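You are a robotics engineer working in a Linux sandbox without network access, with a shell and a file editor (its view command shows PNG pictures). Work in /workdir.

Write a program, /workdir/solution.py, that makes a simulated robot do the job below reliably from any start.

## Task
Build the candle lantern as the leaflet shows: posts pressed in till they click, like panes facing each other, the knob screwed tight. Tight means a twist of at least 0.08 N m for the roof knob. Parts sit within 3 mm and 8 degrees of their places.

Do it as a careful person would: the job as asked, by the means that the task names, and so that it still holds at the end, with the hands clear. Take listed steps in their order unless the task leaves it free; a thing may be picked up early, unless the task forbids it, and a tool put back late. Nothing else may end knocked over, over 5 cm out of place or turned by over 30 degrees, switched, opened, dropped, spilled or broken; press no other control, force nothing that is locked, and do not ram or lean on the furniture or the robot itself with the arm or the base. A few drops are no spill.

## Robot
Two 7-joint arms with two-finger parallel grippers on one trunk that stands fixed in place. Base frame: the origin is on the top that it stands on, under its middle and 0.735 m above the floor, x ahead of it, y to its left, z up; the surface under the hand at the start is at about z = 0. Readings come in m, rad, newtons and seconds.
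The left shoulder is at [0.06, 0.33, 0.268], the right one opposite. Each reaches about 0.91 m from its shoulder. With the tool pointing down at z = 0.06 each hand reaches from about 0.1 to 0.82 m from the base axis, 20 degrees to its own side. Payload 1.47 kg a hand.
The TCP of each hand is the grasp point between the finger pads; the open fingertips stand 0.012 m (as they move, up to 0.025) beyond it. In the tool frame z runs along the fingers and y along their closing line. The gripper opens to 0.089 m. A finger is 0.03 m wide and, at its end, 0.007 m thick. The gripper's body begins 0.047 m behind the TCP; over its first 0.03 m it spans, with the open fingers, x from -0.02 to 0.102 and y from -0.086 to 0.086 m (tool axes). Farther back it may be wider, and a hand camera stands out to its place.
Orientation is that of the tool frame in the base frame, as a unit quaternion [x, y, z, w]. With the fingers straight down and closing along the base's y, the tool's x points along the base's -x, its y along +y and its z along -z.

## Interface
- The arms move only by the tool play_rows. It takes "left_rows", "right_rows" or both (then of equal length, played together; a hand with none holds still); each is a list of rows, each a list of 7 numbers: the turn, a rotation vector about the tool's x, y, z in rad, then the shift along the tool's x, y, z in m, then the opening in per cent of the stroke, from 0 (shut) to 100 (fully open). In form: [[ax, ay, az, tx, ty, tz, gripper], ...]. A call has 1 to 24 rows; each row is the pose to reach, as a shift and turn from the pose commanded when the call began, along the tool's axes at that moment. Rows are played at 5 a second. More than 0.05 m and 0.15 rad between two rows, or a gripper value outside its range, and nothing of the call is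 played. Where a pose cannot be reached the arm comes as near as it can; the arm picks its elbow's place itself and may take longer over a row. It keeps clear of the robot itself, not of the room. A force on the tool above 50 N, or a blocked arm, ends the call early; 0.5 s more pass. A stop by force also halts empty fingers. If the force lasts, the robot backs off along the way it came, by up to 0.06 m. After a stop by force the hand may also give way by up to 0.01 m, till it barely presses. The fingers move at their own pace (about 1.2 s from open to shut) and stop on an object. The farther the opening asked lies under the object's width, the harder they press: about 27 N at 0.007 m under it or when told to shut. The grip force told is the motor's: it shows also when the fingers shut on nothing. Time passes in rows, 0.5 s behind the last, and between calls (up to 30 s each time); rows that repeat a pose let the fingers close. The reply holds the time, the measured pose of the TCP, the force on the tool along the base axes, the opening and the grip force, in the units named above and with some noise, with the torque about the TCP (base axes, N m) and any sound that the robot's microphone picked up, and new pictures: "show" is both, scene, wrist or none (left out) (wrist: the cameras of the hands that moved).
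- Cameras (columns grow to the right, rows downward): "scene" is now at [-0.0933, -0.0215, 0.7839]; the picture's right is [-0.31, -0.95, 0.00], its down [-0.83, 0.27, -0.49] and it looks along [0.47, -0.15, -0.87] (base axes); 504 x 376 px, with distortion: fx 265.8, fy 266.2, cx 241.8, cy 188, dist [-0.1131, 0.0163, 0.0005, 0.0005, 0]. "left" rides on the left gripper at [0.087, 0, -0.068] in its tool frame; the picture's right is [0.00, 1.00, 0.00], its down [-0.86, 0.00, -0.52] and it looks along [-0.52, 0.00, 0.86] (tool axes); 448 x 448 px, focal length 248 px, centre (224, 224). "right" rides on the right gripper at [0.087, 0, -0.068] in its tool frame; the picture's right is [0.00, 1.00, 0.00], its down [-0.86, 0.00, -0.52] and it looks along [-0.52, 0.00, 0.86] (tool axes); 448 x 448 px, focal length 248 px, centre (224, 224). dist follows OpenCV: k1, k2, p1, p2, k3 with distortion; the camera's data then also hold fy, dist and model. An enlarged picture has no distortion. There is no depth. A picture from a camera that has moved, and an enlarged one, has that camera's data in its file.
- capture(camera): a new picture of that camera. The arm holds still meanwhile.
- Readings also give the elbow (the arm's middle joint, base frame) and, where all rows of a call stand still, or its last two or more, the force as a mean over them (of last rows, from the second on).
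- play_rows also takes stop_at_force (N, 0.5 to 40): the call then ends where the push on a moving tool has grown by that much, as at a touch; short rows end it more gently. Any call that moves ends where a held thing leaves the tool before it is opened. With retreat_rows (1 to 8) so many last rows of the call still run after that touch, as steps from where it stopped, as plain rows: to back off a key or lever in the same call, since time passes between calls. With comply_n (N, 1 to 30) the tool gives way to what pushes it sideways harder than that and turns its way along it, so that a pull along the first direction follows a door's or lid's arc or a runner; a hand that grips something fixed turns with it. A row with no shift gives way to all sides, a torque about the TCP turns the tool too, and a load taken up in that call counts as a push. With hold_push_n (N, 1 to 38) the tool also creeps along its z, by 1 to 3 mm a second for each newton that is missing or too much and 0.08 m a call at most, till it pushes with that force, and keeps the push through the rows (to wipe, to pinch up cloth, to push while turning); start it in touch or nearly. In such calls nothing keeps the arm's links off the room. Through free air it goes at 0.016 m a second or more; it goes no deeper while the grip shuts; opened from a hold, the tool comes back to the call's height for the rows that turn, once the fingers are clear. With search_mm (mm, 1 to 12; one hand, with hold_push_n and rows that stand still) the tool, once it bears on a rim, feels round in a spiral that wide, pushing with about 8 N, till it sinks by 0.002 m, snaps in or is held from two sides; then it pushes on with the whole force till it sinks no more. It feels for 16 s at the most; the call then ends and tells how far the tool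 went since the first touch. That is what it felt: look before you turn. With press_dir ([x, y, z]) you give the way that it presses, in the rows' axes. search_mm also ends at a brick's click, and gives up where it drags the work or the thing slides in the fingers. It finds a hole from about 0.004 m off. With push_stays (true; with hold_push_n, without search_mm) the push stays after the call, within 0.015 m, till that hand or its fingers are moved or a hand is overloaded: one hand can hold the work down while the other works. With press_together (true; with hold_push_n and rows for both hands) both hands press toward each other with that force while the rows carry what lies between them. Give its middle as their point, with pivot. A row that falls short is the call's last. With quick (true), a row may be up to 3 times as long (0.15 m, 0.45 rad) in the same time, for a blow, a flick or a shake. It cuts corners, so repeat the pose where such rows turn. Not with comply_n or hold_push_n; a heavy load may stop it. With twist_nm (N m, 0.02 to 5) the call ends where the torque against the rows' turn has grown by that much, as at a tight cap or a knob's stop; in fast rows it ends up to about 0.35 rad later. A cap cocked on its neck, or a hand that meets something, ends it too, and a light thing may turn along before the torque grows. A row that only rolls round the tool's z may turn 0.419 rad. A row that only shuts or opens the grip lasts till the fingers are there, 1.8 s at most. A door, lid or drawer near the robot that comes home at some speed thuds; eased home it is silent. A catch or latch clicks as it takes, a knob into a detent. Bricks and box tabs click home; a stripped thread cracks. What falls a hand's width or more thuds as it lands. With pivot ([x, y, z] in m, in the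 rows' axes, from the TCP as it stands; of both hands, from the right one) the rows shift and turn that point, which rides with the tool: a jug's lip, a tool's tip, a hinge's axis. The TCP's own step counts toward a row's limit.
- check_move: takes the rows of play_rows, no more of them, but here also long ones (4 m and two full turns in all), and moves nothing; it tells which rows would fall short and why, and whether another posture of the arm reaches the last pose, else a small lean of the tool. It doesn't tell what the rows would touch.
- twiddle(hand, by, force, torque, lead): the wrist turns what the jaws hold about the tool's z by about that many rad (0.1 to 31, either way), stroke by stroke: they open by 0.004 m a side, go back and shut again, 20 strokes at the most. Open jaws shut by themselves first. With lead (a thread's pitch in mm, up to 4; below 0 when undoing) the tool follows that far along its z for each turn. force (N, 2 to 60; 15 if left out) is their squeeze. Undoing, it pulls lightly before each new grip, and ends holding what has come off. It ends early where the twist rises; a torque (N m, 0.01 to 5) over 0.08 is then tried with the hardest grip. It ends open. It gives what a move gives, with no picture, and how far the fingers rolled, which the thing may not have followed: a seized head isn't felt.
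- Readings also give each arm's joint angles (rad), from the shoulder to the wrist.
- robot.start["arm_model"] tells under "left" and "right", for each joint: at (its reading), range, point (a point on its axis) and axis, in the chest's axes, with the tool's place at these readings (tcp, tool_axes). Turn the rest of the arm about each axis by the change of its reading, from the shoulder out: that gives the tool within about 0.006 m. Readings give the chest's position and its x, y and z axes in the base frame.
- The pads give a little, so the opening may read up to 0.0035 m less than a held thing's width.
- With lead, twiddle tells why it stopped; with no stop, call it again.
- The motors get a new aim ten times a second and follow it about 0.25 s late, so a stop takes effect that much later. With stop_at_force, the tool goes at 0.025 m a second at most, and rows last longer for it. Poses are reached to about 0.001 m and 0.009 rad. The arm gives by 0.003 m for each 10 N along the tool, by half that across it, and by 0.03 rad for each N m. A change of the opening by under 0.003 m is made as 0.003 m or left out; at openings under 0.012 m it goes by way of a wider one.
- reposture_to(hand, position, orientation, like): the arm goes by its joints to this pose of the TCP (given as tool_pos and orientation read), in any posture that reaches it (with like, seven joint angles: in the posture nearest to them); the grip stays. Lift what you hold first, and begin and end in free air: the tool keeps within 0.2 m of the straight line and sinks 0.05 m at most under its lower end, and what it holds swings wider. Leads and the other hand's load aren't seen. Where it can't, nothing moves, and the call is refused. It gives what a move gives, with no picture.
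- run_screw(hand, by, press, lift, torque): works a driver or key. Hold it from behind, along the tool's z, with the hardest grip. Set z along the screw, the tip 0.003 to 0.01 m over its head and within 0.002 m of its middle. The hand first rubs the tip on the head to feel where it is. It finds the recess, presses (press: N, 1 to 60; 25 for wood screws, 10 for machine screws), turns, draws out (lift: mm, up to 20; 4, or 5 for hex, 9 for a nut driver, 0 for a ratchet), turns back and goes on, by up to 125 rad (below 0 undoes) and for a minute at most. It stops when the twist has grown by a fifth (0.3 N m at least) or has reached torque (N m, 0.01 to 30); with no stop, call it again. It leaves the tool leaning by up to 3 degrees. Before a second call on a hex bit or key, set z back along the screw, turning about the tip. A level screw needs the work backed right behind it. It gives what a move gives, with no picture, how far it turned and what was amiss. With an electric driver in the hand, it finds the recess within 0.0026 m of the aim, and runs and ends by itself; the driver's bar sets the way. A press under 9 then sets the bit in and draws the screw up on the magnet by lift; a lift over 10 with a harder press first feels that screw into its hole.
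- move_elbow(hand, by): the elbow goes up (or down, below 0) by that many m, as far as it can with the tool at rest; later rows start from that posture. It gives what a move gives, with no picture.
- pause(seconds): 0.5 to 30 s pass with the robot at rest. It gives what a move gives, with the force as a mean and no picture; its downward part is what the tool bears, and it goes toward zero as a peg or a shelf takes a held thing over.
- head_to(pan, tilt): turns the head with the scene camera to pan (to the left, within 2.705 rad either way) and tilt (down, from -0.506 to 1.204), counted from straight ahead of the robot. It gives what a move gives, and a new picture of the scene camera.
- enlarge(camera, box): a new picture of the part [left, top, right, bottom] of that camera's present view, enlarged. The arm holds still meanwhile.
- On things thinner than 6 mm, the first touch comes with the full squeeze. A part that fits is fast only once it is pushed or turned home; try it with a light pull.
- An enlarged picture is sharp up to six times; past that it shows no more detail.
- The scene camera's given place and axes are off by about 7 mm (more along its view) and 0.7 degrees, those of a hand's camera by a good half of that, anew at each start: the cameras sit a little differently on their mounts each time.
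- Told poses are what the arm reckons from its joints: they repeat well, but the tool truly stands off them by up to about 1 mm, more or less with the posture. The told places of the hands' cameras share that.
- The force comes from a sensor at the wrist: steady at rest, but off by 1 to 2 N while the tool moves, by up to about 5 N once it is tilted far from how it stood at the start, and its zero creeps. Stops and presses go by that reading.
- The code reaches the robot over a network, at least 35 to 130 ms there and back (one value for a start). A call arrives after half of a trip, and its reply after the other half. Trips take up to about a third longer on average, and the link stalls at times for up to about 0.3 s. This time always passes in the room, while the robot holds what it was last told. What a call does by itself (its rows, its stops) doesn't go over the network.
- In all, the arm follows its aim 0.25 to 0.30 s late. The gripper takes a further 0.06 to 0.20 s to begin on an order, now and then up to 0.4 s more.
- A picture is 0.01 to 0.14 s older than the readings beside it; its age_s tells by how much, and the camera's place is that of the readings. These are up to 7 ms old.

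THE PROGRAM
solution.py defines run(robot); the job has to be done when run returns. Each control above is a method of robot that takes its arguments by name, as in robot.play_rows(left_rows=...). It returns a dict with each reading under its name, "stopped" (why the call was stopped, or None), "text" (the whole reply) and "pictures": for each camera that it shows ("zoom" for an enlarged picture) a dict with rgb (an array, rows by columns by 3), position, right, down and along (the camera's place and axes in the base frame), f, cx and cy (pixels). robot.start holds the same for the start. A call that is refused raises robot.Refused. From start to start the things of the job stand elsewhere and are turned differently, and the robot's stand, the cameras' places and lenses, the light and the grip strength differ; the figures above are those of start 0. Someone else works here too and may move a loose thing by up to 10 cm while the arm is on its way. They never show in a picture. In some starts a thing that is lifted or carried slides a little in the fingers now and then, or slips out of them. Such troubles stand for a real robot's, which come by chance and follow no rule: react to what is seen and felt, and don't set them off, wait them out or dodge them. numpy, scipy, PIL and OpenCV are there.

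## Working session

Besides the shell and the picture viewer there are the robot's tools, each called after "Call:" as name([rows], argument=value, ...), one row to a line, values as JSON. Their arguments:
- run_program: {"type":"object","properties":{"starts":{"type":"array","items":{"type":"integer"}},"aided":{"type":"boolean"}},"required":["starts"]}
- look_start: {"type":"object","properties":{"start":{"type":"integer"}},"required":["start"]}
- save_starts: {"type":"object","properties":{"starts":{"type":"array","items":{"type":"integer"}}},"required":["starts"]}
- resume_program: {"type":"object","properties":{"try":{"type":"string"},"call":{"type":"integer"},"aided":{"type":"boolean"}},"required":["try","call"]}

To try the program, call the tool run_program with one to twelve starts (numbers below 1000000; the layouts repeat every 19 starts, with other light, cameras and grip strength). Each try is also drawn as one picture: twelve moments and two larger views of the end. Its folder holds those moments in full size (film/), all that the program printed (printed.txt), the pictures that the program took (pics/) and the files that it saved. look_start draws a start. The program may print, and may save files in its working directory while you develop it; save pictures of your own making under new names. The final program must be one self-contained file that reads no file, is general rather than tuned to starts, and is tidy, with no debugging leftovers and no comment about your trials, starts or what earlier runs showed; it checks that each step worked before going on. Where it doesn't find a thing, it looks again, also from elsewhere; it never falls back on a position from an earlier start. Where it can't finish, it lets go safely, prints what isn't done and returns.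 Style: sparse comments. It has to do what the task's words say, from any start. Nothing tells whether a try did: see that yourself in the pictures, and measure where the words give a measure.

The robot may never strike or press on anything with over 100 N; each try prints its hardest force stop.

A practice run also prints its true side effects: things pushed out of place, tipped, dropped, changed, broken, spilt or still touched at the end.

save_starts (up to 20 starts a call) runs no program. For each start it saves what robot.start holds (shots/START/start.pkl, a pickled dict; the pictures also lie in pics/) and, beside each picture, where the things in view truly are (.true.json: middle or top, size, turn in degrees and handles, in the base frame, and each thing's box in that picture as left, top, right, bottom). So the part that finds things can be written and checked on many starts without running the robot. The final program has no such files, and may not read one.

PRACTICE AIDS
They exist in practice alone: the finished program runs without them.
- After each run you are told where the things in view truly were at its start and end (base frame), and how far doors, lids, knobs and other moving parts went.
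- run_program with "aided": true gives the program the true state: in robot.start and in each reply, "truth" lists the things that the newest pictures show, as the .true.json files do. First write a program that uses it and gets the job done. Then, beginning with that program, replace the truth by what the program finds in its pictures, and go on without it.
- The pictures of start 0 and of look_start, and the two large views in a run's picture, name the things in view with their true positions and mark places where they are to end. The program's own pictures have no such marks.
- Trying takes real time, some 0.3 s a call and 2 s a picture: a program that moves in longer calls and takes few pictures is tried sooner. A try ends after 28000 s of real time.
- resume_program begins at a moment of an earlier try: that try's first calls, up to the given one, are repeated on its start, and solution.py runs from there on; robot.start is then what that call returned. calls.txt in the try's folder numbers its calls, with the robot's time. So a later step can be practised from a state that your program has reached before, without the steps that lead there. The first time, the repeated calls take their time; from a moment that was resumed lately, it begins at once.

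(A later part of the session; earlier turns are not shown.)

Call:
run_program(starts=[300,301,302,303,304,305,306,307,308,309,310,311])

```text
start 300: the program ran to its end; ended at 1152 s after 579 calls; force stops 0; side effects: none; picture: runs/045_start300/film.png
truly, at the start (base frame, m): red candle middle [0.539, 0.121, 0.018], turned -87.0 degrees; orange lantern pane middle [0.62, -0.092, 0.059], turned 0.0 degrees; orange lantern pane middle [0.735, 0.038, 0.059], turned 0.0 degrees; white lantern pane middle [0.735, -0.092, 0.059], turned 0.0 degrees; white lantern pane middle [0.62, 0.038, 0.059], turned 0.0 degrees; lantern roof middle [0.2, -0.08, 0.035], turned 0.0 degrees; lantern post middle [0.16, 0.055, 0.071], turned 0.0 degrees; lantern post middle [0.22, 0.055, 0.071], turned 0.0 degrees; lantern post middle [0.28, 0.055, 0.071], turned 0.0 degrees; lantern post middle [0.34, 0.055, 0.071], turned 0.0 degrees; roof knob middle [0.325, -0.13, 0.025], turned 0.0 degrees; lantern base middle [0.46, -0.03, 0.022], turned 0.0 degrees; green work board middle [0.46, -0.02, 0.014], turned 0.0 degrees
truly, at the end (base frame, m): red candle middle [0.459, -0.029, 0.038], turned -101.0 degrees; orange lantern pane middle [0.459, 0.013, 0.079], turned 0.0 degrees; orange lantern pane middle [0.459, -0.071, 0.079], turned 0.0 degrees; white lantern pane middle [0.417, -0.029, 0.079], turned -90.0 degrees; white lantern pane middle [0.501, -0.029, 0.079], turned -90.0 degrees; lantern roof middle [0.459, -0.03, 0.155], turned 1.0 degrees; lantern post middle [0.417, 0.012, 0.077], turned 1.0 degrees; lantern post middle [0.417, -0.072, 0.077], turned 0.0 degrees; lantern post middle [0.501, 0.012, 0.077], turned 0.0 degrees;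 lantern post middle [0.501, -0.072, 0.077], turned 0.0 degrees; roof knob middle [0.459, -0.03, 0.187], turned -3.0 degrees
Trying again: the post slipped out.
The lantern is built.

start 301: the program ran to its end; ended at 962 s after 516 calls; force stops 0; side effects: none; picture: runs/045_start301/film.png
truly, at the start (base frame, m): red candle middle [0.381, 0.185, 0.009], turned 98.0 degrees; orange lantern pane middle [0.62, -0.092, 0.059], turned 0.0 degrees; orange lantern pane middle [0.735, 0.038, 0.059], turned 0.0 degrees; white lantern pane middle [0.735, -0.092, 0.059], turned 0.0 degrees; white lantern pane middle [0.62, 0.038, 0.059], turned 0.0 degrees; lantern roof middle [0.2, -0.08, 0.035], turned 0.0 degrees; lantern post middle [0.16, 0.055, 0.071], turned 0.0 degrees; lantern post middle [0.22, 0.055, 0.071], turned 0.0 degrees; lantern post middle [0.28, 0.055, 0.071], turned 0.0 degrees; lantern post middle [0.34, 0.055, 0.071], turned 0.0 degrees; roof knob middle [0.325, -0.13, 0.025], turned 0.0 degrees; lantern base middle [0.46, -0.03, 0.022], turned 0.0 degrees; green work board middle [0.46, -0.02, 0.014], turned 0.0 degrees
truly, at the end (base frame, m): red candle middle [0.461, -0.029, 0.038], turned 85.0 degrees; orange lantern pane middle [0.46, -0.072, 0.079], turned 0.0 degrees; white lantern pane middle [0.502, -0.03, 0.079], turned -90.0 degrees; white lantern pane middle [0.419, -0.03, 0.079], turned 90.0 degrees; lantern roof middle [0.461, -0.031, 0.155], turned 0.0 degrees; lantern post middle [0.419, 0.012, 0.077], turned 0.0 degrees; lantern post middle [0.503, 0.012, 0.077], turned 90.0 degrees; lantern post middle [0.419, -0.072, 0.077], turned 0.0 degrees; lantern post middle [0.503, -0.072, 0.077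], turned 0.0 degrees; roof knob middle [0.461, -0.031, 0.187], turned 8.0 degrees
The lantern is built.

start 302: the program ran to its end; ended at 995 s after 521 calls; force stops 0; side effects: none; picture: runs/045_start302/film.png
truly, at the start (base frame, m): red candle middle [0.412, 0.137, 0.015], turned -24.0 degrees; orange lantern pane middle [0.62, -0.092, 0.059], turned 0.0 degrees; orange lantern pane middle [0.735, 0.038, 0.059], turned 0.0 degrees; white lantern pane middle [0.735, -0.092, 0.059], turned 0.0 degrees; white lantern pane middle [0.62, 0.038, 0.059], turned 0.0 degrees; lantern roof middle [0.2, -0.08, 0.035], turned 0.0 degrees; lantern post middle [0.16, 0.055, 0.071], turned 0.0 degrees; lantern post middle [0.22, 0.055, 0.071], turned 0.0 degrees; lantern post middle [0.28, 0.055, 0.071], turned 0.0 degrees; lantern post middle [0.34, 0.055, 0.071], turned 0.0 degrees; roof knob middle [0.299, 0.113, 0.025], turned -108.0 degrees; lantern base middle [0.46, -0.03, 0.022], turned 0.0 degrees; green work board middle [0.46, -0.02, 0.014], turned 0.0 degrees
truly, at the end (base frame, m): red candle middle [0.46, -0.031, 0.038], turned -158.0 degrees; orange lantern pane middle [0.46, -0.072, 0.079], turned 0.0 degrees; white lantern pane middle [0.418, -0.03, 0.079], turned -90.0 degrees; white lantern pane middle [0.502, -0.03, 0.079], turned -90.0 degrees; lantern roof middle [0.46, -0.03, 0.155], turned 1.0 degrees; lantern post middle [0.502, -0.072, 0.077], turned 0.0 degrees; lantern post middle [0.502, 0.012, 0.077], turned 90.0 degrees; lantern post middle [0.418, -0.072, 0.077], turned 0.0 degrees; lantern post middle [0.418, 0.012, 0.077], turned 0.0 degrees; roof knob middle [0.46, -0.03, 0.187], turned -88.0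 degrees
The lantern is built.

start 303: the program ran to its end; ended at 985 s after 515 calls; force stops 0; side effects: none; picture: runs/045_start303/film.png
truly, at the start (base frame, m): red candle middle [0.335, -0.05, 0.018], turned 0.0 degrees; orange lantern pane middle [0.62, -0.092, 0.059], turned 0.0 degrees; orange lantern pane middle [0.735, 0.038, 0.059], turned 0.0 degrees; white lantern pane middle [0.735, -0.092, 0.059], turned 0.0 degrees; white lantern pane middle [0.62, 0.038, 0.059], turned 0.0 degrees; lantern roof middle [0.338, 0.156, 0.033], turned -6.0 degrees; lantern post middle [0.16, 0.055, 0.071], turned 0.0 degrees; lantern post middle [0.22, 0.055, 0.071], turned 0.0 degrees; lantern post middle [0.28, 0.055, 0.071], turned 0.0 degrees; lantern post middle [0.34, 0.055, 0.071], turned 0.0 degrees; roof knob middle [0.325, -0.13, 0.025], turned 0.0 degrees; lantern base middle [0.46, -0.03, 0.022], turned 0.0 degrees; green work board middle [0.46, -0.02, 0.014], turned 0.0 degrees
truly, at the end (base frame, m): red candle middle [0.46, -0.031, 0.038], turned 14.0 degrees; orange lantern pane middle [0.461, -0.072, 0.079], turned 0.0 degrees; white lantern pane middle [0.418, -0.03, 0.079], turned -90.0 degrees; white lantern pane middle [0.503, -0.03, 0.079], turned -90.0 degrees; lantern roof middle [0.461, -0.03, 0.155], turned 1.0 degrees; lantern post middle [0.419, 0.012, 0.077], turned 0.0 degrees; lantern post middle [0.503, 0.012, 0.077], turned 0.0 degrees; lantern post middle [0.418, -0.072, 0.077], turned 0.0 degrees; lantern post middle [0.502, -0.072, 0.077], turned 0.0 degrees; roof knob middle [0.461, -0.03, 0.187], turned -3.0 degrees
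The lantern is built.

start 304: the program ran to its end; ended at 1262 s after 637 calls; force stops 0; side effects: none; picture: runs/045_start304/film.png
truly, at the start (base frame, m): red candle middle [0.385, -0.05, 0.018], turned 0.0 degrees; orange lantern pane middle [0.67, -0.092, 0.059], turned 0.0 degrees; orange lantern pane middle [0.785, 0.038, 0.059], turned 0.0 degrees; white lantern pane middle [0.785, -0.092, 0.059], turned 0.0 degrees; white lantern pane middle [0.67, 0.038, 0.059], turned 0.0 degrees; lantern roof middle [0.25, -0.08, 0.035], turned 0.0 degrees; lantern post middle [0.21, 0.055, 0.071], turned 0.0 degrees; lantern post middle [0.27, 0.055, 0.071], turned 0.0 degrees; lantern post middle [0.33, 0.055, 0.071], turned 0.0 degrees; lantern post middle [0.39, 0.055, 0.071], turned 0.0 degrees; roof knob middle [0.375, -0.13, 0.025], turned 0.0 degrees; lantern base middle [0.51, -0.03, 0.022], turned 0.0 degrees; green work board middle [0.51, -0.02, 0.014], turned 0.0 degrees
truly, at the end (base frame, m): red candle middle [0.509, -0.03, 0.038], turned 13.0 degrees; orange lantern pane middle [0.51, 0.011, 0.079], turned 0.0 degrees; orange lantern pane middle [0.509, -0.072, 0.079], turned 0.0 degrees; white lantern pane middle [0.467, -0.03, 0.079], turned 90.0 degrees; lantern roof middle [0.509, -0.031, 0.155], turned 0.0 degrees; lantern post middle [0.552, -0.072, 0.077], turned 90.0 degrees; lantern post middle [0.552, 0.012, 0.077], turned 90.0 degrees; lantern post middle [0.468, 0.012, 0.077], turned 1.0 degrees; lantern post middle [0.468, -0.072, 0.077], turned 0.0 degrees; roof knob middle [0.509, -0.031, 0.187], turned 4.0 degrees
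Trying again: the post slipped out.
The lantern is built.

start 305: the program ran to its end; ended at 950 s after 527 calls; force stops 0; side effects: none; picture: runs/045_start305/film.png
truly, at the start (base frame, m): red candle middle [0.207, 0.115, 0.018], turned -81.0 degrees; orange lantern pane middle [0.62, -0.092, 0.059], turned 0.0 degrees; orange lantern pane middle [0.735, 0.038, 0.059], turned 0.0 degrees; white lantern pane middle [0.735, -0.092, 0.059], turned 0.0 degrees; white lantern pane middle [0.62, 0.038, 0.059], turned 0.0 degrees; lantern roof middle [0.2, -0.08, 0.035], turned 0.0 degrees; lantern post middle [0.16, 0.055, 0.071], turned 0.0 degrees; lantern post middle [0.22, 0.055, 0.071], turned 0.0 degrees; lantern post middle [0.28, 0.055, 0.071], turned 0.0 degrees; lantern post middle [0.34, 0.055, 0.071], turned 0.0 degrees; roof knob middle [0.359, 0.186, 0.016], turned -4.0 degrees; lantern base middle [0.46, -0.03, 0.022], turned 0.0 degrees; green work board middle [0.46, -0.02, 0.014], turned 0.0 degrees; lantern leaflet middle [0.751, 0.265, 0.133], turned 1.0 degrees
truly, at the end (base frame, m): red candle middle [0.46, -0.03, 0.038], turned -68.0 degrees; orange lantern pane middle [0.46, -0.073, 0.079], turned 0.0 degrees; white lantern pane middle [0.417, -0.03, 0.079], turned 90.0 degrees; white lantern pane middle [0.502, -0.03, 0.079], turned -90.0 degrees; lantern roof middle [0.459, -0.031, 0.155], turned 1.0 degrees; lantern post middle [0.502, -0.072, 0.077], turned 0.0 degrees; lantern post middle [0.418, 0.012, 0.077], turned 0.0 degrees; lantern post middle [0.418, -0.072, 0.077], turned 0.0 degrees; lantern post middle [0.502, 0.012, 0.077], turned 0.0 degrees; roof knob middle [0.459, -0.031,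 0.187], turned -24.0 degrees
The lantern is built.

start 306: the program ran to its end; ended at 992 s after 521 calls; force stops 0; side effects: none; picture: runs/045_start306/film.png
truly, at the start (base frame, m): red candle middle [0.414, 0.107, 0.018], turned 86.0 degrees; orange lantern pane middle [0.62, -0.092, 0.059], turned 0.0 degrees; orange lantern pane middle [0.735, 0.038, 0.059], turned 0.0 degrees; white lantern pane middle [0.735, -0.092, 0.059], turned 0.0 degrees; white lantern pane middle [0.62, 0.038, 0.059], turned 0.0 degrees; lantern roof middle [0.2, -0.08, 0.035], turned 0.0 degrees; lantern post middle [0.16, 0.055, 0.071], turned 0.0 degrees; lantern post middle [0.22, 0.055, 0.071], turned 0.0 degrees; lantern post middle [0.28, 0.055, 0.071], turned 0.0 degrees; lantern post middle [0.34, 0.055, 0.071], turned 0.0 degrees; roof knob middle [0.368, 0.222, 0.016], turned -75.0 degrees; lantern base middle [0.46, -0.03, 0.022], turned 0.0 degrees; green work board middle [0.46, -0.02, 0.014], turned 0.0 degrees
truly, at the end (base frame, m): red candle middle [0.459, -0.031, 0.038], turned 60.0 degrees; orange lantern pane middle [0.459, -0.073, 0.079], turned 0.0 degrees; white lantern pane middle [0.417, -0.031, 0.079], turned 90.0 degrees; white lantern pane middle [0.501, -0.031, 0.079], turned -90.0 degrees; lantern roof middle [0.46, -0.031, 0.155], turned 1.0 degrees; lantern post middle [0.418, 0.012, 0.077], turned 0.0 degrees; lantern post middle [0.418, -0.072, 0.077], turned -1.0 degrees; lantern post middle [0.502, 0.011, 0.077], turned 0.0 degrees; lantern post middle [0.501, -0.073, 0.077], turned 0.0 degrees; roof knob middle [0.46, -0.031, 0.187], turned -104.0 degrees
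The lantern is built.

start 307: the program ran to its end; ended at 988 s after 525 calls; force stops 0; side effects: none; picture: runs/045_start307/film.png
truly, at the start (base frame, m): red candle middle [0.229, 0.196, 0.009], turned -53.0 degrees; orange lantern pane middle [0.62, -0.092, 0.059], turned 0.0 degrees; orange lantern pane middle [0.735, 0.038, 0.059], turned 0.0 degrees; white lantern pane middle [0.735, -0.092, 0.059], turned 0.0 degrees; white lantern pane middle [0.62, 0.038, 0.059], turned 0.0 degrees; lantern roof middle [0.2, -0.08, 0.035], turned 0.0 degrees; lantern post middle [0.16, 0.055, 0.071], turned 0.0 degrees; lantern post middle [0.22, 0.055, 0.071], turned 0.0 degrees; lantern post middle [0.28, 0.055, 0.071], turned 0.0 degrees; lantern post middle [0.34, 0.055, 0.071], turned 0.0 degrees; roof knob middle [0.325, -0.13, 0.025], turned 0.0 degrees; lantern base middle [0.46, -0.03, 0.022], turned 0.0 degrees; green work board middle [0.46, -0.02, 0.014], turned 0.0 degrees
truly, at the end (base frame, m): red candle middle [0.46, -0.031, 0.038], turned -82.0 degrees; orange lantern pane middle [0.459, 0.012, 0.079], turned 0.0 degrees; orange lantern pane middle [0.459, -0.073, 0.079], turned 0.0 degrees; white lantern pane middle [0.502, -0.03, 0.079], turned -90.0 degrees; white lantern pane middle [0.417, -0.03, 0.079], turned 90.0 degrees; lantern roof middle [0.46, -0.03, 0.155], turned 1.0 degrees; lantern post middle [0.418, -0.072, 0.077], turned -90.0 degrees; lantern post middle [0.502, -0.072, 0.077], turned -90.0 degrees; lantern post middle [0.502, 0.012, 0.077], turned 0.0 degrees; lantern post middle [0.418, 0.012, 0.077], turned 0.0 degrees; roof knob middle [0.46, -0.03, 0.187], turned -14.0 degrees
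The lantern is built.

start 308: the program ran to its end; ended at 1120 s after 589 calls; force stops 0; side effects: none; picture: runs/045_start308/film.png
truly, at the start (base frame, m): red candle middle [0.179, 0.125, 0.018], turned 57.0 degrees; orange lantern pane middle [0.62, -0.092, 0.059], turned 0.0 degrees; orange lantern pane middle [0.735, 0.038, 0.059], turned 0.0 degrees; white lantern pane middle [0.735, -0.092, 0.059], turned 0.0 degrees; white lantern pane middle [0.62, 0.038, 0.059], turned 0.0 degrees; lantern roof middle [0.2, -0.08, 0.035], turned 0.0 degrees; lantern post middle [0.16, 0.055, 0.071], turned 0.0 degrees; lantern post middle [0.22, 0.055, 0.071], turned 0.0 degrees; lantern post middle [0.28, 0.055, 0.071], turned 0.0 degrees; lantern post middle [0.34, 0.055, 0.071], turned 0.0 degrees; roof knob middle [0.325, -0.13, 0.025], turned 0.0 degrees; lantern base middle [0.46, -0.03, 0.022], turned 0.0 degrees; green work board middle [0.46, -0.02, 0.014], turned 0.0 degrees
truly, at the end (base frame, m): red candle middle [0.46, -0.03, 0.038], turned -8.0 degrees; orange lantern pane middle [0.46, 0.012, 0.079], turned 0.0 degrees; orange lantern pane middle [0.46, -0.071, 0.079], turned 0.0 degrees; white lantern pane middle [0.418, -0.03, 0.079], turned 90.0 degrees; white lantern pane middle [0.503, -0.03, 0.079], turned -90.0 degrees; lantern roof middle [0.46, -0.03, 0.155], turned 0.0 degrees; lantern post middle [0.502, -0.072, 0.077], turned -90.0 degrees; lantern post middle [0.418, 0.012, 0.077], turned 0.0 degrees; lantern post middle [0.502, 0.012, 0.077], turned -90.0 degrees; lantern post middle [0.418, -0.072, 0.077], turned 0.0 degrees; roof knob middle [0.46, -0.03, 0.187], turned 93.0 degrees
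The lantern is built.

start 309: the program ran to its end; ended at 952 s after 516 calls; force stops 0; side effects: none; picture: runs/045_start309/film.png
truly, at the start (base frame, m): red candle middle [0.395, 0.108, 0.018], turned -1.0 degrees; orange lantern pane middle [0.62, -0.092, 0.059], turned 0.0 degrees; orange lantern pane middle [0.735, 0.038, 0.059], turned 0.0 degrees; white lantern pane middle [0.735, -0.092, 0.059], turned 0.0 degrees; white lantern pane middle [0.62, 0.038, 0.059], turned 0.0 degrees; lantern roof middle [0.2, -0.08, 0.035], turned 0.0 degrees; lantern post middle [0.16, 0.055, 0.071], turned 0.0 degrees; lantern post middle [0.22, 0.055, 0.071], turned 0.0 degrees; lantern post middle [0.28, 0.055, 0.071], turned 0.0 degrees; lantern post middle [0.34, 0.055, 0.071], turned 0.0 degrees; roof knob middle [0.325, -0.13, 0.025], turned 0.0 degrees; lantern base middle [0.46, -0.03, 0.022], turned 0.0 degrees; green work board middle [0.46, -0.02, 0.014], turned 0.0 degrees; lantern leaflet middle [0.817, 0.242, 0.133], turned 0.0 degrees
truly, at the end (base frame, m): red candle middle [0.459, -0.03, 0.038], turned -43.0 degrees; orange lantern pane middle [0.46, -0.072, 0.079], turned 0.0 degrees; white lantern pane middle [0.418, -0.03, 0.079], turned -90.0 degrees; white lantern pane middle [0.503, -0.03, 0.079], turned -90.0 degrees; lantern roof middle [0.46, -0.03, 0.155], turned 1.0 degrees; lantern post middle [0.418, 0.012, 0.077], turned 0.0 degrees; lantern post middle [0.502, 0.012, 0.077], turned 90.0 degrees; lantern post middle [0.418, -0.072, 0.077], turned 0.0 degrees; lantern post middle [0.502, -0.072, 0.077], turned 0.0 degrees; roof knob middle [0.46, -0.03, 0.187], turned 6.0 degrees
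The lantern is built.

start 310: the program ran to its end; ended at 1035 s after 561 calls; force stops 0; side effects: none; picture: runs/045_start310/film.png
truly, at the start (base frame, m): red candle middle [0.418, 0.247, 0.009], turned 97.0 degrees; orange lantern pane middle [0.62, -0.092, 0.059], turned 0.0 degrees; orange lantern pane middle [0.735, 0.038, 0.059], turned 0.0 degrees; white lantern pane middle [0.735, -0.092, 0.059], turned 0.0 degrees; white lantern pane middle [0.62, 0.038, 0.059], turned 0.0 degrees; lantern roof middle [0.2, -0.08, 0.035], turned 0.0 degrees; lantern post middle [0.16, 0.055, 0.071], turned 0.0 degrees; lantern post middle [0.22, 0.055, 0.071], turned 0.0 degrees; lantern post middle [0.28, 0.055, 0.071], turned 0.0 degrees; lantern post middle [0.34, 0.055, 0.071], turned 0.0 degrees; roof knob middle [0.325, -0.13, 0.025], turned 0.0 degrees; lantern base middle [0.46, -0.03, 0.022], turned 0.0 degrees; green work board middle [0.46, -0.02, 0.014], turned 0.0 degrees
truly, at the end (base frame, m): red candle middle [0.46, -0.029, 0.038], turned 67.0 degrees; orange lantern pane middle [0.459, -0.072, 0.079], turned 0.0 degrees; white lantern pane middle [0.418, -0.03, 0.079], turned -90.0 degrees; white lantern pane middle [0.503, -0.03, 0.079], turned -90.0 degrees; lantern roof middle [0.46, -0.03, 0.155], turned 1.0 degrees; lantern post middle [0.418, 0.012, 0.077], turned 0.0 degrees; lantern post middle [0.418, -0.072, 0.077], turned 0.0 degrees; lantern post middle [0.502, 0.012, 0.077], turned 0.0 degrees; lantern post middle [0.502, -0.072, 0.077], turned 0.0 degrees; roof knob middle [0.46, -0.03, 0.187], turned 3.0 degrees
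The lantern is built.

start 311: the program ran to its end; ended at 1022 s after 528 calls; force stops 0; side effects: none; picture: runs/045_start311/film.png
truly, at the start (base frame, m): red candle middle [0.257, 0.142, 0.014], turned -175.0 degrees; orange lantern pane middle [0.62, -0.092, 0.059], turned 0.0 degrees; orange lantern pane middle [0.735, 0.038, 0.059], turned 0.0 degrees; white lantern pane middle [0.735, -0.092, 0.059], turned 0.0 degrees; white lantern pane middle [0.62, 0.038, 0.059], turned 0.0 degrees; lantern roof middle [0.2, -0.08, 0.035], turned 0.0 degrees; lantern post middle [0.16, 0.055, 0.071], turned 0.0 degrees; lantern post middle [0.22, 0.055, 0.071], turned 0.0 degrees; lantern post middle [0.28, 0.055, 0.071], turned 0.0 degrees; lantern post middle [0.34, 0.055, 0.071], turned 0.0 degrees; roof knob middle [0.325, -0.13, 0.025], turned 0.0 degrees; lantern base middle [0.46, -0.03, 0.022], turned 0.0 degrees; green work board middle [0.46, -0.02, 0.014], turned 0.0 degrees; lantern leaflet middle [0.758, 0.26, 0.133], turned 4.0 degrees
truly, at the end (base frame, m): red candle middle [0.46, -0.03, 0.038], turned 112.0 degrees; orange lantern pane middle [0.461, 0.012, 0.079], turned 0.0 degrees; orange lantern pane middle [0.46, -0.072, 0.079], turned 0.0 degrees; white lantern pane middle [0.418, -0.03, 0.079], turned 90.0 degrees; white lantern pane middle [0.502, -0.03, 0.079], turned -90.0 degrees; lantern roof middle [0.46, -0.03, 0.155], turned 1.0 degrees; lantern post middle [0.418, -0.072, 0.077], turned -91.0 degrees; lantern post middle [0.502, -0.072, 0.077], turned -91.0 degrees; lantern post middle [0.418, 0.012, 0.077], turned -1.0 degrees; lantern post middle [0.502, 0.012, 0.077], turned -1.0 degrees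; roof knob middle [0.46, -0.03, 0.187], turned -14.0 degrees
The lantern is built.
```

```bash
cd /workdir && md5sum solution.py dev/final_045.py && wc -l solution.py && ls runs | tail -15
```

```text
7a2da6193f61c8995c2f7dd95bb2863e  solution.py
7a2da6193f61c8995c2f7dd95bb2863e  dev/final_045.py
1820 solution.py
042_start248
043_start243
044_start248
045_start300
045_start301
045_start302
045_start303
045_start304
045_start305
045_start306
045_start307
045_start308
045_start309
045_start310
045_start311
```

Call:
run_program(starts=[312,313,314,315,316,317,318,54321,123456,250007,654321,987654])

```text
start 312: the program ran to its end; ended at 1125 s after 595 calls; force stops 0; side effects: none; picture: runs/046_start312/film.png
truly, at the start (base frame, m): red candle middle [0.144, 0.14, 0.014], turned 89.0 degrees; orange lantern pane middle [0.62, -0.092, 0.059], turned 0.0 degrees; orange lantern pane middle [0.735, 0.038, 0.059], turned 0.0 degrees; white lantern pane middle [0.735, -0.092, 0.059], turned 0.0 degrees; white lantern pane middle [0.62, 0.038, 0.059], turned 0.0 degrees; lantern roof middle [0.2, -0.08, 0.035], turned 0.0 degrees; lantern post middle [0.16, 0.055, 0.071], turned 0.0 degrees; lantern post middle [0.22, 0.055, 0.071], turned 0.0 degrees; lantern post middle [0.28, 0.055, 0.071], turned 0.0 degrees; lantern post middle [0.34, 0.055, 0.071], turned 0.0 degrees; roof knob middle [0.325, -0.13, 0.025], turned 0.0 degrees; lantern base middle [0.46, -0.03, 0.022], turned 0.0 degrees; green work board middle [0.46, -0.02, 0.014], turned 0.0 degrees
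truly, at the end (base frame, m): red candle middle [0.459, -0.03, 0.038], turned 38.0 degrees; orange lantern pane middle [0.46, 0.012, 0.079], turned 0.0 degrees; orange lantern pane middle [0.46, -0.072, 0.079], turned 0.0 degrees; white lantern pane middle [0.418, -0.03, 0.079], turned 90.0 degrees; white lantern pane middle [0.502, -0.03, 0.079], turned -90.0 degrees; lantern roof middle [0.46, -0.03, 0.155], turned 1.0 degrees; lantern post middle [0.418, -0.072, 0.077], turned -89.0 degrees; lantern post middle [0.502, -0.072, 0.077], turned -89.0 degrees; lantern post middle [0.418, 0.012, 0.077], turned 1.0 degrees; lantern post middle [0.502, 0.012, 0.077], turned 0.0 degrees; roof knob middle [0.46, -0.03, 0.187], turned -14.0 degrees
Trying again: the white pane slipped out.
The lantern is built.

start 313: the program ran to its end; ended at 1265 s after 561 calls; force stops 0; side effects: none; picture: runs/046_start313/film.png
truly, at the start (base frame, m): red candle middle [0.335, -0.05, 0.018], turned 0.0 degrees; orange lantern pane middle [0.62, -0.092, 0.059], turned 0.0 degrees; orange lantern pane middle [0.735, 0.038, 0.059], turned 0.0 degrees; white lantern pane middle [0.735, -0.092, 0.059], turned 0.0 degrees; white lantern pane middle [0.62, 0.038, 0.059], turned 0.0 degrees; lantern roof middle [0.2, -0.08, 0.035], turned 0.0 degrees; lantern post middle [0.16, 0.055, 0.071], turned 0.0 degrees; lantern post middle [0.22, 0.055, 0.071], turned 0.0 degrees; lantern post middle [0.28, 0.055, 0.071], turned 0.0 degrees; lantern post middle [0.34, 0.055, 0.071], turned 0.0 degrees; roof knob middle [0.348, 0.155, 0.016], turned -86.0 degrees; lantern base middle [0.46, -0.03, 0.022], turned 0.0 degrees; green work board middle [0.46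, -0.02, 0.014], turned 0.0 degrees
truly, at the end (base frame, m): red candle middle [0.457, -0.019, 0.038], turned 20.0 degrees; orange lantern pane middle [0.459, -0.072, 0.079], turned 1.0 degrees; orange lantern pane middle [0.819, 0.022, 0.012], turned 94.0 degrees; white lantern pane middle [0.822, -0.023, 0.014], turned -86.0 degrees; white lantern pane middle [0.722, -0.006, 0.02], turned 116.0 degrees; lantern roof middle [0.2, -0.076, 0.035], turned 2.0 degrees; lantern post middle [0.415, 0.022, 0.077], turned 1.0 degrees; lantern post middle [0.417, -0.062, 0.077], turned 1.0 degrees; lantern post middle [0.499, 0.024, 0.077], turned 1.0 degrees; lantern post middle [0.501, -0.06, 0.077], turned 1.0 degrees; roof knob middle [0.348, 0.155, 0.016], turned -86.0 degrees
Trying again: no hand can get at the orange pane.
Trying again: no hand can get at the orange pane.
Trying again: no hand can get at the orange pane.
Trying again: no hand can get at the orange pane.
Trying again: no hand can get at the orange pane.
Trying again: no hand can get at the orange pane.
Trying again: no hand can get at the orange pane.
Trying again: no hand can get at the orange pane.
Trying again: no hand can get at the orange pane.
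Trying again: no hand can get at the orange pane.
Trying again: no hand can get at the orange pane.
Trying again: no hand can get at the orange pane.
Stopped: the orange pane could not be fitted.
Not done: orange pane, white pane, white pane, roof, knob.

start 314: the program ran to its end; ended at 1980 s after 951 calls; force stops 0; side effects: none; picture: runs/046_start314/film.png
truly, at the start (base frame, m): red candle middle [0.152, 0.22, 0.009], turned -38.0 degrees; orange lantern pane middle [0.62, -0.092, 0.059], turned 0.0 degrees; orange lantern pane middle [0.735, 0.038, 0.059], turned 0.0 degrees; white lantern pane middle [0.735, -0.092, 0.059], turned 0.0 degrees; white lantern pane middle [0.62, 0.038, 0.059], turned 0.0 degrees; lantern roof middle [0.2, -0.08, 0.035], turned 0.0 degrees; lantern post middle [0.16, 0.055, 0.071], turned 0.0 degrees; lantern post middle [0.22, 0.055, 0.071], turned 0.0 degrees; lantern post middle [0.28, 0.055, 0.071], turned 0.0 degrees; lantern post middle [0.34, 0.055, 0.071], turned 0.0 degrees; roof knob middle [0.325, -0.13, 0.025], turned 0.0 degrees; lantern base middle [0.46, -0.03, 0.022], turned 0.0 degrees; green work board middle [0.46, -0.02, 0.014], turned 0.0 degrees; lantern leaflet middle [0.763, 0.275, 0.133], turned 2.0 degrees
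truly, at the end (base frame, m): red candle middle [0.459, -0.03, 0.038], turned -68.0 degrees; orange lantern pane middle [0.459, -0.072, 0.079], turned 0.0 degrees; orange lantern pane middle [0.46, 0.012, 0.079], turned -180.0 degrees; white lantern pane middle [0.417, -0.03, 0.079], turned 90.0 degrees; white lantern pane middle [0.502, -0.03, 0.079], turned 90.0 degrees; lantern roof middle [0.459, -0.03, 0.155], turned 1.0 degrees; lantern post middle [0.417, -0.072, 0.077], turned 0.0 degrees; lantern post middle [0.417, 0.012, 0.077], turned -91.0 degrees; lantern post middle [0.501, 0.012, 0.077], turned -1.0 degrees; lantern post middle [0.501, -0.072, 0.077], turned 0.0 degrees; roof knob middle [0.459, -0.03, 0.187], turned 11.0 degrees
Trying again: play_rows was refused: row 1 steps farther than a row can; nothing moved.
Trying again: the candle slipped out.
Trying again: play_rows was refused: row 1 steps farther than a row can; nothing moved.
Trying again: the post slipped out.
Trying again: the post slipped out.
Trying again: the orange pane slipped out.
Trying again: the roof slipped out.
The lantern is built.

start 315: the program ran to its end; ended at 1229 s after 621 calls; force stops 0; side effects: none; picture: runs/046_start315/film.png
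truly, at the start (base frame, m): red candle middle [0.335, -0.05, 0.018], turned 0.0 degrees; orange lantern pane middle [0.62, -0.092, 0.059], turned 0.0 degrees; orange lantern pane middle [0.735, 0.038, 0.059], turned 0.0 degrees; white lantern pane middle [0.735, -0.092, 0.059], turned 0.0 degrees; white lantern pane middle [0.62, 0.038, 0.059], turned 0.0 degrees; lantern roof middle [0.2, -0.08, 0.035], turned 0.0 degrees; lantern post middle [0.16, 0.055, 0.071], turned 0.0 degrees; lantern post middle [0.22, 0.055, 0.071], turned 0.0 degrees; lantern post middle [0.28, 0.055, 0.071], turned 0.0 degrees; lantern post middle [0.34, 0.055, 0.071], turned 0.0 degrees; roof knob middle [0.439, 0.207, 0.014], turned -161.0 degrees; lantern base middle [0.46, -0.03, 0.022], turned 0.0 degrees; green work board middle [0.46, -0.02, 0.014], turned 0.0 degrees
truly, at the end (base frame, m): red candle middle [0.46, -0.03, 0.038], turned 20.0 degrees; orange lantern pane middle [0.46, -0.072, 0.079], turned 0.0 degrees; orange lantern pane middle [0.46, 0.013, 0.079], turned 0.0 degrees; white lantern pane middle [0.418, -0.03, 0.079], turned 90.0 degrees; white lantern pane middle [0.502, -0.03, 0.079], turned -90.0 degrees; lantern roof middle [0.46, -0.03, 0.155], turned 1.0 degrees; lantern post middle [0.418, 0.012, 0.077], turned 0.0 degrees; lantern post middle [0.502, 0.012, 0.077], turned 90.0 degrees; lantern post middle [0.418, -0.072, 0.077], turned 0.0 degrees; lantern post middle [0.502, -0.072, 0.077], turned 0.0 degrees; roof knob middle [0.46, -0.03, 0.187], turned -158.0 degrees
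Trying again: the white pane slipped out.
The lantern is built.

start 316: the program ran to its end; ended at 1047 s after 527 calls; force stops 0; side effects: none; picture: runs/046_start316/film.png
truly, at the start (base frame, m): red candle middle [0.335, -0.05, 0.018], turned 0.0 degrees; orange lantern pane middle [0.62, -0.092, 0.059], turned 0.0 degrees; orange lantern pane middle [0.735, 0.038, 0.059], turned 0.0 degrees; white lantern pane middle [0.735, -0.092, 0.059], turned 0.0 degrees; white lantern pane middle [0.62, 0.038, 0.059], turned 0.0 degrees; lantern roof middle [0.2, -0.08, 0.035], turned 0.0 degrees; lantern post middle [0.16, 0.055, 0.071], turned 0.0 degrees; lantern post middle [0.22, 0.055, 0.071], turned 0.0 degrees; lantern post middle [0.28, 0.055, 0.071], turned 0.0 degrees; lantern post middle [0.34, 0.055, 0.071], turned 0.0 degrees; roof knob middle [0.139, 0.106, 0.025], turned -52.0 degrees; lantern base middle [0.46, -0.03, 0.022], turned 0.0 degrees; green work board middle [0.46, -0.02, 0.014], turned 0.0 degrees; lantern leaflet middle [0.775, 0.25, 0.133], turned -1.0 degrees
truly, at the end (base frame, m): red candle middle [0.46, -0.029, 0.038], turned 16.0 degrees; orange lantern pane middle [0.46, -0.072, 0.079], turned 0.0 degrees; white lantern pane middle [0.418, -0.029, 0.079], turned -90.0 degrees; white lantern pane middle [0.503, -0.029, 0.079], turned -90.0 degrees; lantern roof middle [0.46, -0.03, 0.155], turned 1.0 degrees; lantern post middle [0.418, 0.012, 0.077], turned 0.0 degrees; lantern post middle [0.502, 0.012, 0.077], turned 90.0 degrees; lantern post middle [0.418, -0.072, 0.077], turned 0.0 degrees; lantern post middle [0.502, -0.072, 0.077], turned 0.0 degrees; roof knob middle [0.46, -0.03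, 0.187], turned -137.0 degrees
The lantern is built.

start 317: the program ran to its end; ended at 1177 s after 589 calls; force stops 0; side effects: none; picture: runs/046_start317/film.png
truly, at the start (base frame, m): red candle middle [0.288, 0.138, 0.015], turned 77.0 degrees; orange lantern pane middle [0.62, -0.092, 0.059], turned 0.0 degrees; orange lantern pane middle [0.735, 0.038, 0.059], turned 0.0 degrees; white lantern pane middle [0.735, -0.092, 0.059], turned 0.0 degrees; white lantern pane middle [0.62, 0.038, 0.059], turned 0.0 degrees; lantern roof middle [0.2, -0.08, 0.035], turned 0.0 degrees; lantern post middle [0.16, 0.055, 0.071], turned 0.0 degrees; lantern post middle [0.22, 0.055, 0.071], turned 0.0 degrees; lantern post middle [0.28, 0.055, 0.071], turned 0.0 degrees; lantern post middle [0.34, 0.055, 0.071], turned 0.0 degrees; roof knob middle [0.565, 0.212, 0.013], turned -35.0 degrees; lantern base middle [0.46, -0.03, 0.022], turned 0.0 degrees; green work board middle [0.46, -0.02, 0.014], turned 0.0 degrees
truly, at the end (base frame, m): red candle middle [0.46, -0.03, 0.038], turned 95.0 degrees; orange lantern pane middle [0.46, 0.012, 0.079], turned 0.0 degrees; orange lantern pane middle [0.46, -0.072, 0.079], turned 0.0 degrees; white lantern pane middle [0.418, -0.031, 0.079], turned 90.0 degrees; white lantern pane middle [0.503, -0.031, 0.079], turned -90.0 degrees; lantern roof middle [0.46, -0.031, 0.155], turned 1.0 degrees; lantern post middle [0.418, -0.072, 0.077], turned -90.0 degrees; lantern post middle [0.502, -0.072, 0.077], turned -90.0 degrees; lantern post middle [0.418, 0.012, 0.077], turned 0.0 degrees; lantern post middle [0.502, 0.012, 0.077], turned 0.0 degrees; roof knob middle [0.46, -0.031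, 0.187], turned 5.0 degrees
Trying again: the knob was not between the fingers.
The lantern is built.

start 318: the program ran to its end; ended at 956 s after 512 calls; force stops 0; side effects: none; picture: runs/046_start318/film.png
truly, at the start (base frame, m): red candle middle [0.335, -0.05, 0.018], turned 0.0 degrees; orange lantern pane middle [0.62, -0.092, 0.059], turned 0.0 degrees; orange lantern pane middle [0.735, 0.038, 0.059], turned 0.0 degrees; white lantern pane middle [0.735, -0.092, 0.059], turned 0.0 degrees; white lantern pane middle [0.62, 0.038, 0.059], turned 0.0 degrees; lantern roof middle [0.2, -0.08, 0.035], turned 0.0 degrees; lantern post middle [0.16, 0.055, 0.071], turned 0.0 degrees; lantern post middle [0.22, 0.055, 0.071], turned 0.0 degrees; lantern post middle [0.28, 0.055, 0.071], turned 0.0 degrees; lantern post middle [0.34, 0.055, 0.071], turned 0.0 degrees; roof knob middle [0.331, 0.214, 0.016], turned -116.0 degrees; lantern base middle [0.46, -0.03, 0.022], turned 0.0 degrees; green work board middle [0.46, -0.02, 0.014], turned 0.0 degrees; lantern leaflet middle [0.738, 0.264, 0.133], turned 0.0 degrees
truly, at the end (base frame, m): red candle middle [0.46, -0.029, 0.038], turned 20.0 degrees; orange lantern pane middle [0.46, -0.072, 0.079], turned 0.0 degrees; orange lantern pane middle [0.46, 0.012, 0.079], turned 0.0 degrees; white lantern pane middle [0.419, -0.03, 0.079], turned -90.0 degrees; white lantern pane middle [0.502, -0.029, 0.079], turned -90.0 degrees; lantern roof middle [0.46, -0.03, 0.155], turned 1.0 degrees; lantern post middle [0.502, -0.072, 0.077], turned 0.0 degrees; lantern post middle [0.418, -0.072, 0.077], turned 0.0 degrees; lantern post middle [0.503, 0.012, 0.077], turned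 0.0 degrees; lantern post middle [0.419, 0.012, 0.077], turned 0.0 degrees; roof knob middle [0.461, -0.03, 0.187], turned -147.0 degrees
The lantern is built.

start 54321: the program ran to its end; ended at 1009 s after 542 calls; force stops 0; side effects: none; picture: runs/046_start54321/film.png
truly, at the start (base frame, m): red candle middle [0.385, -0.05, 0.018], turned 0.0 degrees; orange lantern pane middle [0.67, -0.092, 0.059], turned 0.0 degrees; orange lantern pane middle [0.785, 0.038, 0.059], turned 0.0 degrees; white lantern pane middle [0.785, -0.092, 0.059], turned 0.0 degrees; white lantern pane middle [0.67, 0.038, 0.059], turned 0.0 degrees; lantern roof middle [0.25, -0.08, 0.035], turned 0.0 degrees; lantern post middle [0.21, 0.055, 0.071], turned 0.0 degrees; lantern post middle [0.27, 0.055, 0.071], turned 0.0 degrees; lantern post middle [0.33, 0.055, 0.071], turned 0.0 degrees; lantern post middle [0.39, 0.055, 0.071], turned 0.0 degrees; roof knob middle [0.375, -0.13, 0.025], turned 0.0 degrees; lantern base middle [0.51, -0.03, 0.022], turned 0.0 degrees; green work board middle [0.51, -0.02, 0.014], turned 0.0 degrees
truly, at the end (base frame, m): red candle middle [0.509, -0.03, 0.038], turned 10.0 degrees; orange lantern pane middle [0.51, 0.012, 0.079], turned 0.0 degrees; orange lantern pane middle [0.51, -0.072, 0.079], turned 0.0 degrees; white lantern pane middle [0.468, -0.03, 0.079], turned -90.0 degrees; white lantern pane middle [0.552, -0.03, 0.079], turned -90.0 degrees; lantern roof middle [0.51, -0.03, 0.155], turned 1.0 degrees; lantern post middle [0.468, -0.072, 0.077], turned 0.0 degrees; lantern post middle [0.552, 0.012, 0.077], turned 89.0 degrees; lantern post middle [0.468, 0.012, 0.077], turned 90.0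 degrees; lantern post middle [0.552, -0.072, 0.077], turned 0.0 degrees; roof knob middle [0.51, -0.03, 0.187], turned -7.0 degrees
The lantern is built.

start 123456: the program ran to its end; ended at 1345 s after 646 calls; force stops 0; side effects: none; picture: runs/046_start123456/film.png
truly, at the start (base frame, m): red candle middle [0.288, 0.138, 0.015], turned 77.0 degrees; orange lantern pane middle [0.62, -0.092, 0.059], turned 0.0 degrees; orange lantern pane middle [0.735, 0.038, 0.059], turned 0.0 degrees; white lantern pane middle [0.735, -0.092, 0.059], turned 0.0 degrees; white lantern pane middle [0.62, 0.038, 0.059], turned 0.0 degrees; lantern roof middle [0.2, -0.08, 0.035], turned 0.0 degrees; lantern post middle [0.16, 0.055, 0.071], turned 0.0 degrees; lantern post middle [0.22, 0.055, 0.071], turned 0.0 degrees; lantern post middle [0.28, 0.055, 0.071], turned 0.0 degrees; lantern post middle [0.34, 0.055, 0.071], turned 0.0 degrees; roof knob middle [0.565, 0.212, 0.013], turned -35.0 degrees; lantern base middle [0.46, -0.03, 0.022], turned 0.0 degrees; green work board middle [0.46, -0.02, 0.014], turned 0.0 degrees
truly, at the end (base frame, m): red candle middle [0.459, -0.03, 0.038], turned 85.0 degrees; orange lantern pane middle [0.459, -0.072, 0.079], turned 0.0 degrees; orange lantern pane middle [0.46, 0.012, 0.079], turned 0.0 degrees; white lantern pane middle [0.417, -0.03, 0.079], turned -90.0 degrees; white lantern pane middle [0.502, -0.031, 0.079], turned -90.0 degrees; lantern roof middle [0.46, -0.03, 0.155], turned 1.0 degrees; lantern post middle [0.502, 0.012, 0.077], turned -1.0 degrees; lantern post middle [0.418, -0.072, 0.077], turned -90.0 degrees; lantern post middle [0.418, 0.012, 0.077], turned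 0.0 degrees; lantern post middle [0.502, -0.072, 0.077], turned 0.0 degrees; roof knob middle [0.46, -0.03, 0.187], turned -171.0 degrees
Trying again: the post slipped out.
Trying again: the knob was not between the fingers.
The lantern is built.

start 250007: the program ran to its end; ended at 984 s after 523 calls; force stops 0; side effects: none; picture: runs/046_start250007/film.png
truly, at the start (base frame, m): red candle middle [0.395, 0.108, 0.018], turned -1.0 degrees; orange lantern pane middle [0.62, -0.092, 0.059], turned 0.0 degrees; orange lantern pane middle [0.735, 0.038, 0.059], turned 0.0 degrees; white lantern pane middle [0.735, -0.092, 0.059], turned 0.0 degrees; white lantern pane middle [0.62, 0.038, 0.059], turned 0.0 degrees; lantern roof middle [0.2, -0.08, 0.035], turned 0.0 degrees; lantern post middle [0.16, 0.055, 0.071], turned 0.0 degrees; lantern post middle [0.22, 0.055, 0.071], turned 0.0 degrees; lantern post middle [0.28, 0.055, 0.071], turned 0.0 degrees; lantern post middle [0.34, 0.055, 0.071], turned 0.0 degrees; roof knob middle [0.325, -0.13, 0.025], turned 0.0 degrees; lantern base middle [0.46, -0.03, 0.022], turned 0.0 degrees; green work board middle [0.46, -0.02, 0.014], turned 0.0 degrees; lantern leaflet middle [0.817, 0.242, 0.133], turned 0.0 degrees
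truly, at the end (base frame, m): red candle middle [0.459, -0.029, 0.038], turned -36.0 degrees; orange lantern pane middle [0.46, -0.072, 0.079], turned 0.0 degrees; white lantern pane middle [0.418, -0.029, 0.079], turned -90.0 degrees; white lantern pane middle [0.502, -0.029, 0.079], turned -90.0 degrees; lantern roof middle [0.461, -0.029, 0.155], turned 1.0 degrees; lantern post middle [0.418, 0.013, 0.077], turned 0.0 degrees; lantern post middle [0.418, -0.071, 0.077], turned 0.0 degrees; lantern post middle [0.502, 0.013, 0.077], turned 90.0 degrees; lantern post middle [0.502, -0.071, 0.077], turned 0.0 degrees; roof knob middle [0.461, -0.029, 0.187], turned -20.0 degrees
The lantern is built.

start 654321: the program ran to its end; ended at 953 s after 526 calls; force stops 0; side effects: none; picture: runs/046_start654321/film.png
truly, at the start (base frame, m): red candle middle [0.335, -0.05, 0.018], turned 0.0 degrees; orange lantern pane middle [0.62, -0.092, 0.059], turned 0.0 degrees; orange lantern pane middle [0.735, 0.038, 0.059], turned 0.0 degrees; white lantern pane middle [0.735, -0.092, 0.059], turned 0.0 degrees; white lantern pane middle [0.62, 0.038, 0.059], turned 0.0 degrees; lantern roof middle [0.338, 0.156, 0.033], turned -6.0 degrees; lantern post middle [0.16, 0.055, 0.071], turned 0.0 degrees; lantern post middle [0.22, 0.055, 0.071], turned 0.0 degrees; lantern post middle [0.28, 0.055, 0.071], turned 0.0 degrees; lantern post middle [0.34, 0.055, 0.071], turned 0.0 degrees; roof knob middle [0.325, -0.13, 0.025], turned 0.0 degrees; lantern base middle [0.46, -0.03, 0.022], turned 0.0 degrees; green work board middle [0.46, -0.02, 0.014], turned 0.0 degrees
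truly, at the end (base frame, m): red candle middle [0.459, -0.03, 0.038], turned 23.0 degrees; orange lantern pane middle [0.459, -0.071, 0.079], turned 0.0 degrees; white lantern pane middle [0.417, -0.03, 0.079], turned -90.0 degrees; white lantern pane middle [0.502, -0.029, 0.079], turned -90.0 degrees; lantern roof middle [0.46, -0.029, 0.155], turned 1.0 degrees; lantern post middle [0.418, 0.013, 0.077], turned 0.0 degrees; lantern post middle [0.417, -0.071, 0.077], turned 0.0 degrees; lantern post middle [0.502, 0.012, 0.077], turned 89.0 degrees; lantern post middle [0.501, -0.072, 0.077], turned 0.0 degrees; roof knob middle [0.46, -0.029, 0.187], turned -5.0 degrees
The lantern is built.

start 987654: the program ran to its end; ended at 936 s after 519 calls; force stops 0; side effects: none; picture: runs/046_start987654/film.png
truly, at the start (base frame, m): red candle middle [0.539, 0.121, 0.018], turned -87.0 degrees; orange lantern pane middle [0.62, -0.092, 0.059], turned 0.0 degrees; orange lantern pane middle [0.735, 0.038, 0.059], turned 0.0 degrees; white lantern pane middle [0.735, -0.092, 0.059], turned 0.0 degrees; white lantern pane middle [0.62, 0.038, 0.059], turned 0.0 degrees; lantern roof middle [0.2, -0.08, 0.035], turned 0.0 degrees; lantern post middle [0.16, 0.055, 0.071], turned 0.0 degrees; lantern post middle [0.22, 0.055, 0.071], turned 0.0 degrees; lantern post middle [0.28, 0.055, 0.071], turned 0.0 degrees; lantern post middle [0.34, 0.055, 0.071], turned 0.0 degrees; roof knob middle [0.325, -0.13, 0.025], turned 0.0 degrees; lantern base middle [0.46, -0.03, 0.022], turned 0.0 degrees; green work board middle [0.46, -0.02, 0.014], turned 0.0 degrees
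truly, at the end (base frame, m): red candle middle [0.46, -0.029, 0.038], turned -109.0 degrees; orange lantern pane middle [0.459, -0.072, 0.079], turned 0.0 degrees; orange lantern pane middle [0.46, 0.012, 0.079], turned 0.0 degrees; white lantern pane middle [0.417, -0.03, 0.079], turned -90.0 degrees; white lantern pane middle [0.501, -0.03, 0.079], turned -90.0 degrees; lantern roof middle [0.46, -0.03, 0.155], turned 1.0 degrees; lantern post middle [0.418, 0.012, 0.077], turned 0.0 degrees; lantern post middle [0.418, -0.072, 0.077], turned 0.0 degrees; lantern post middle [0.502, 0.012, 0.077], turned 0.0 degrees; lantern post middle [0.502, -0.072, 0.077], turned 0.0 degrees; roof knob middle [0.46, -0.03, 0.187], turned 6.0 degrees
The lantern is built.
```

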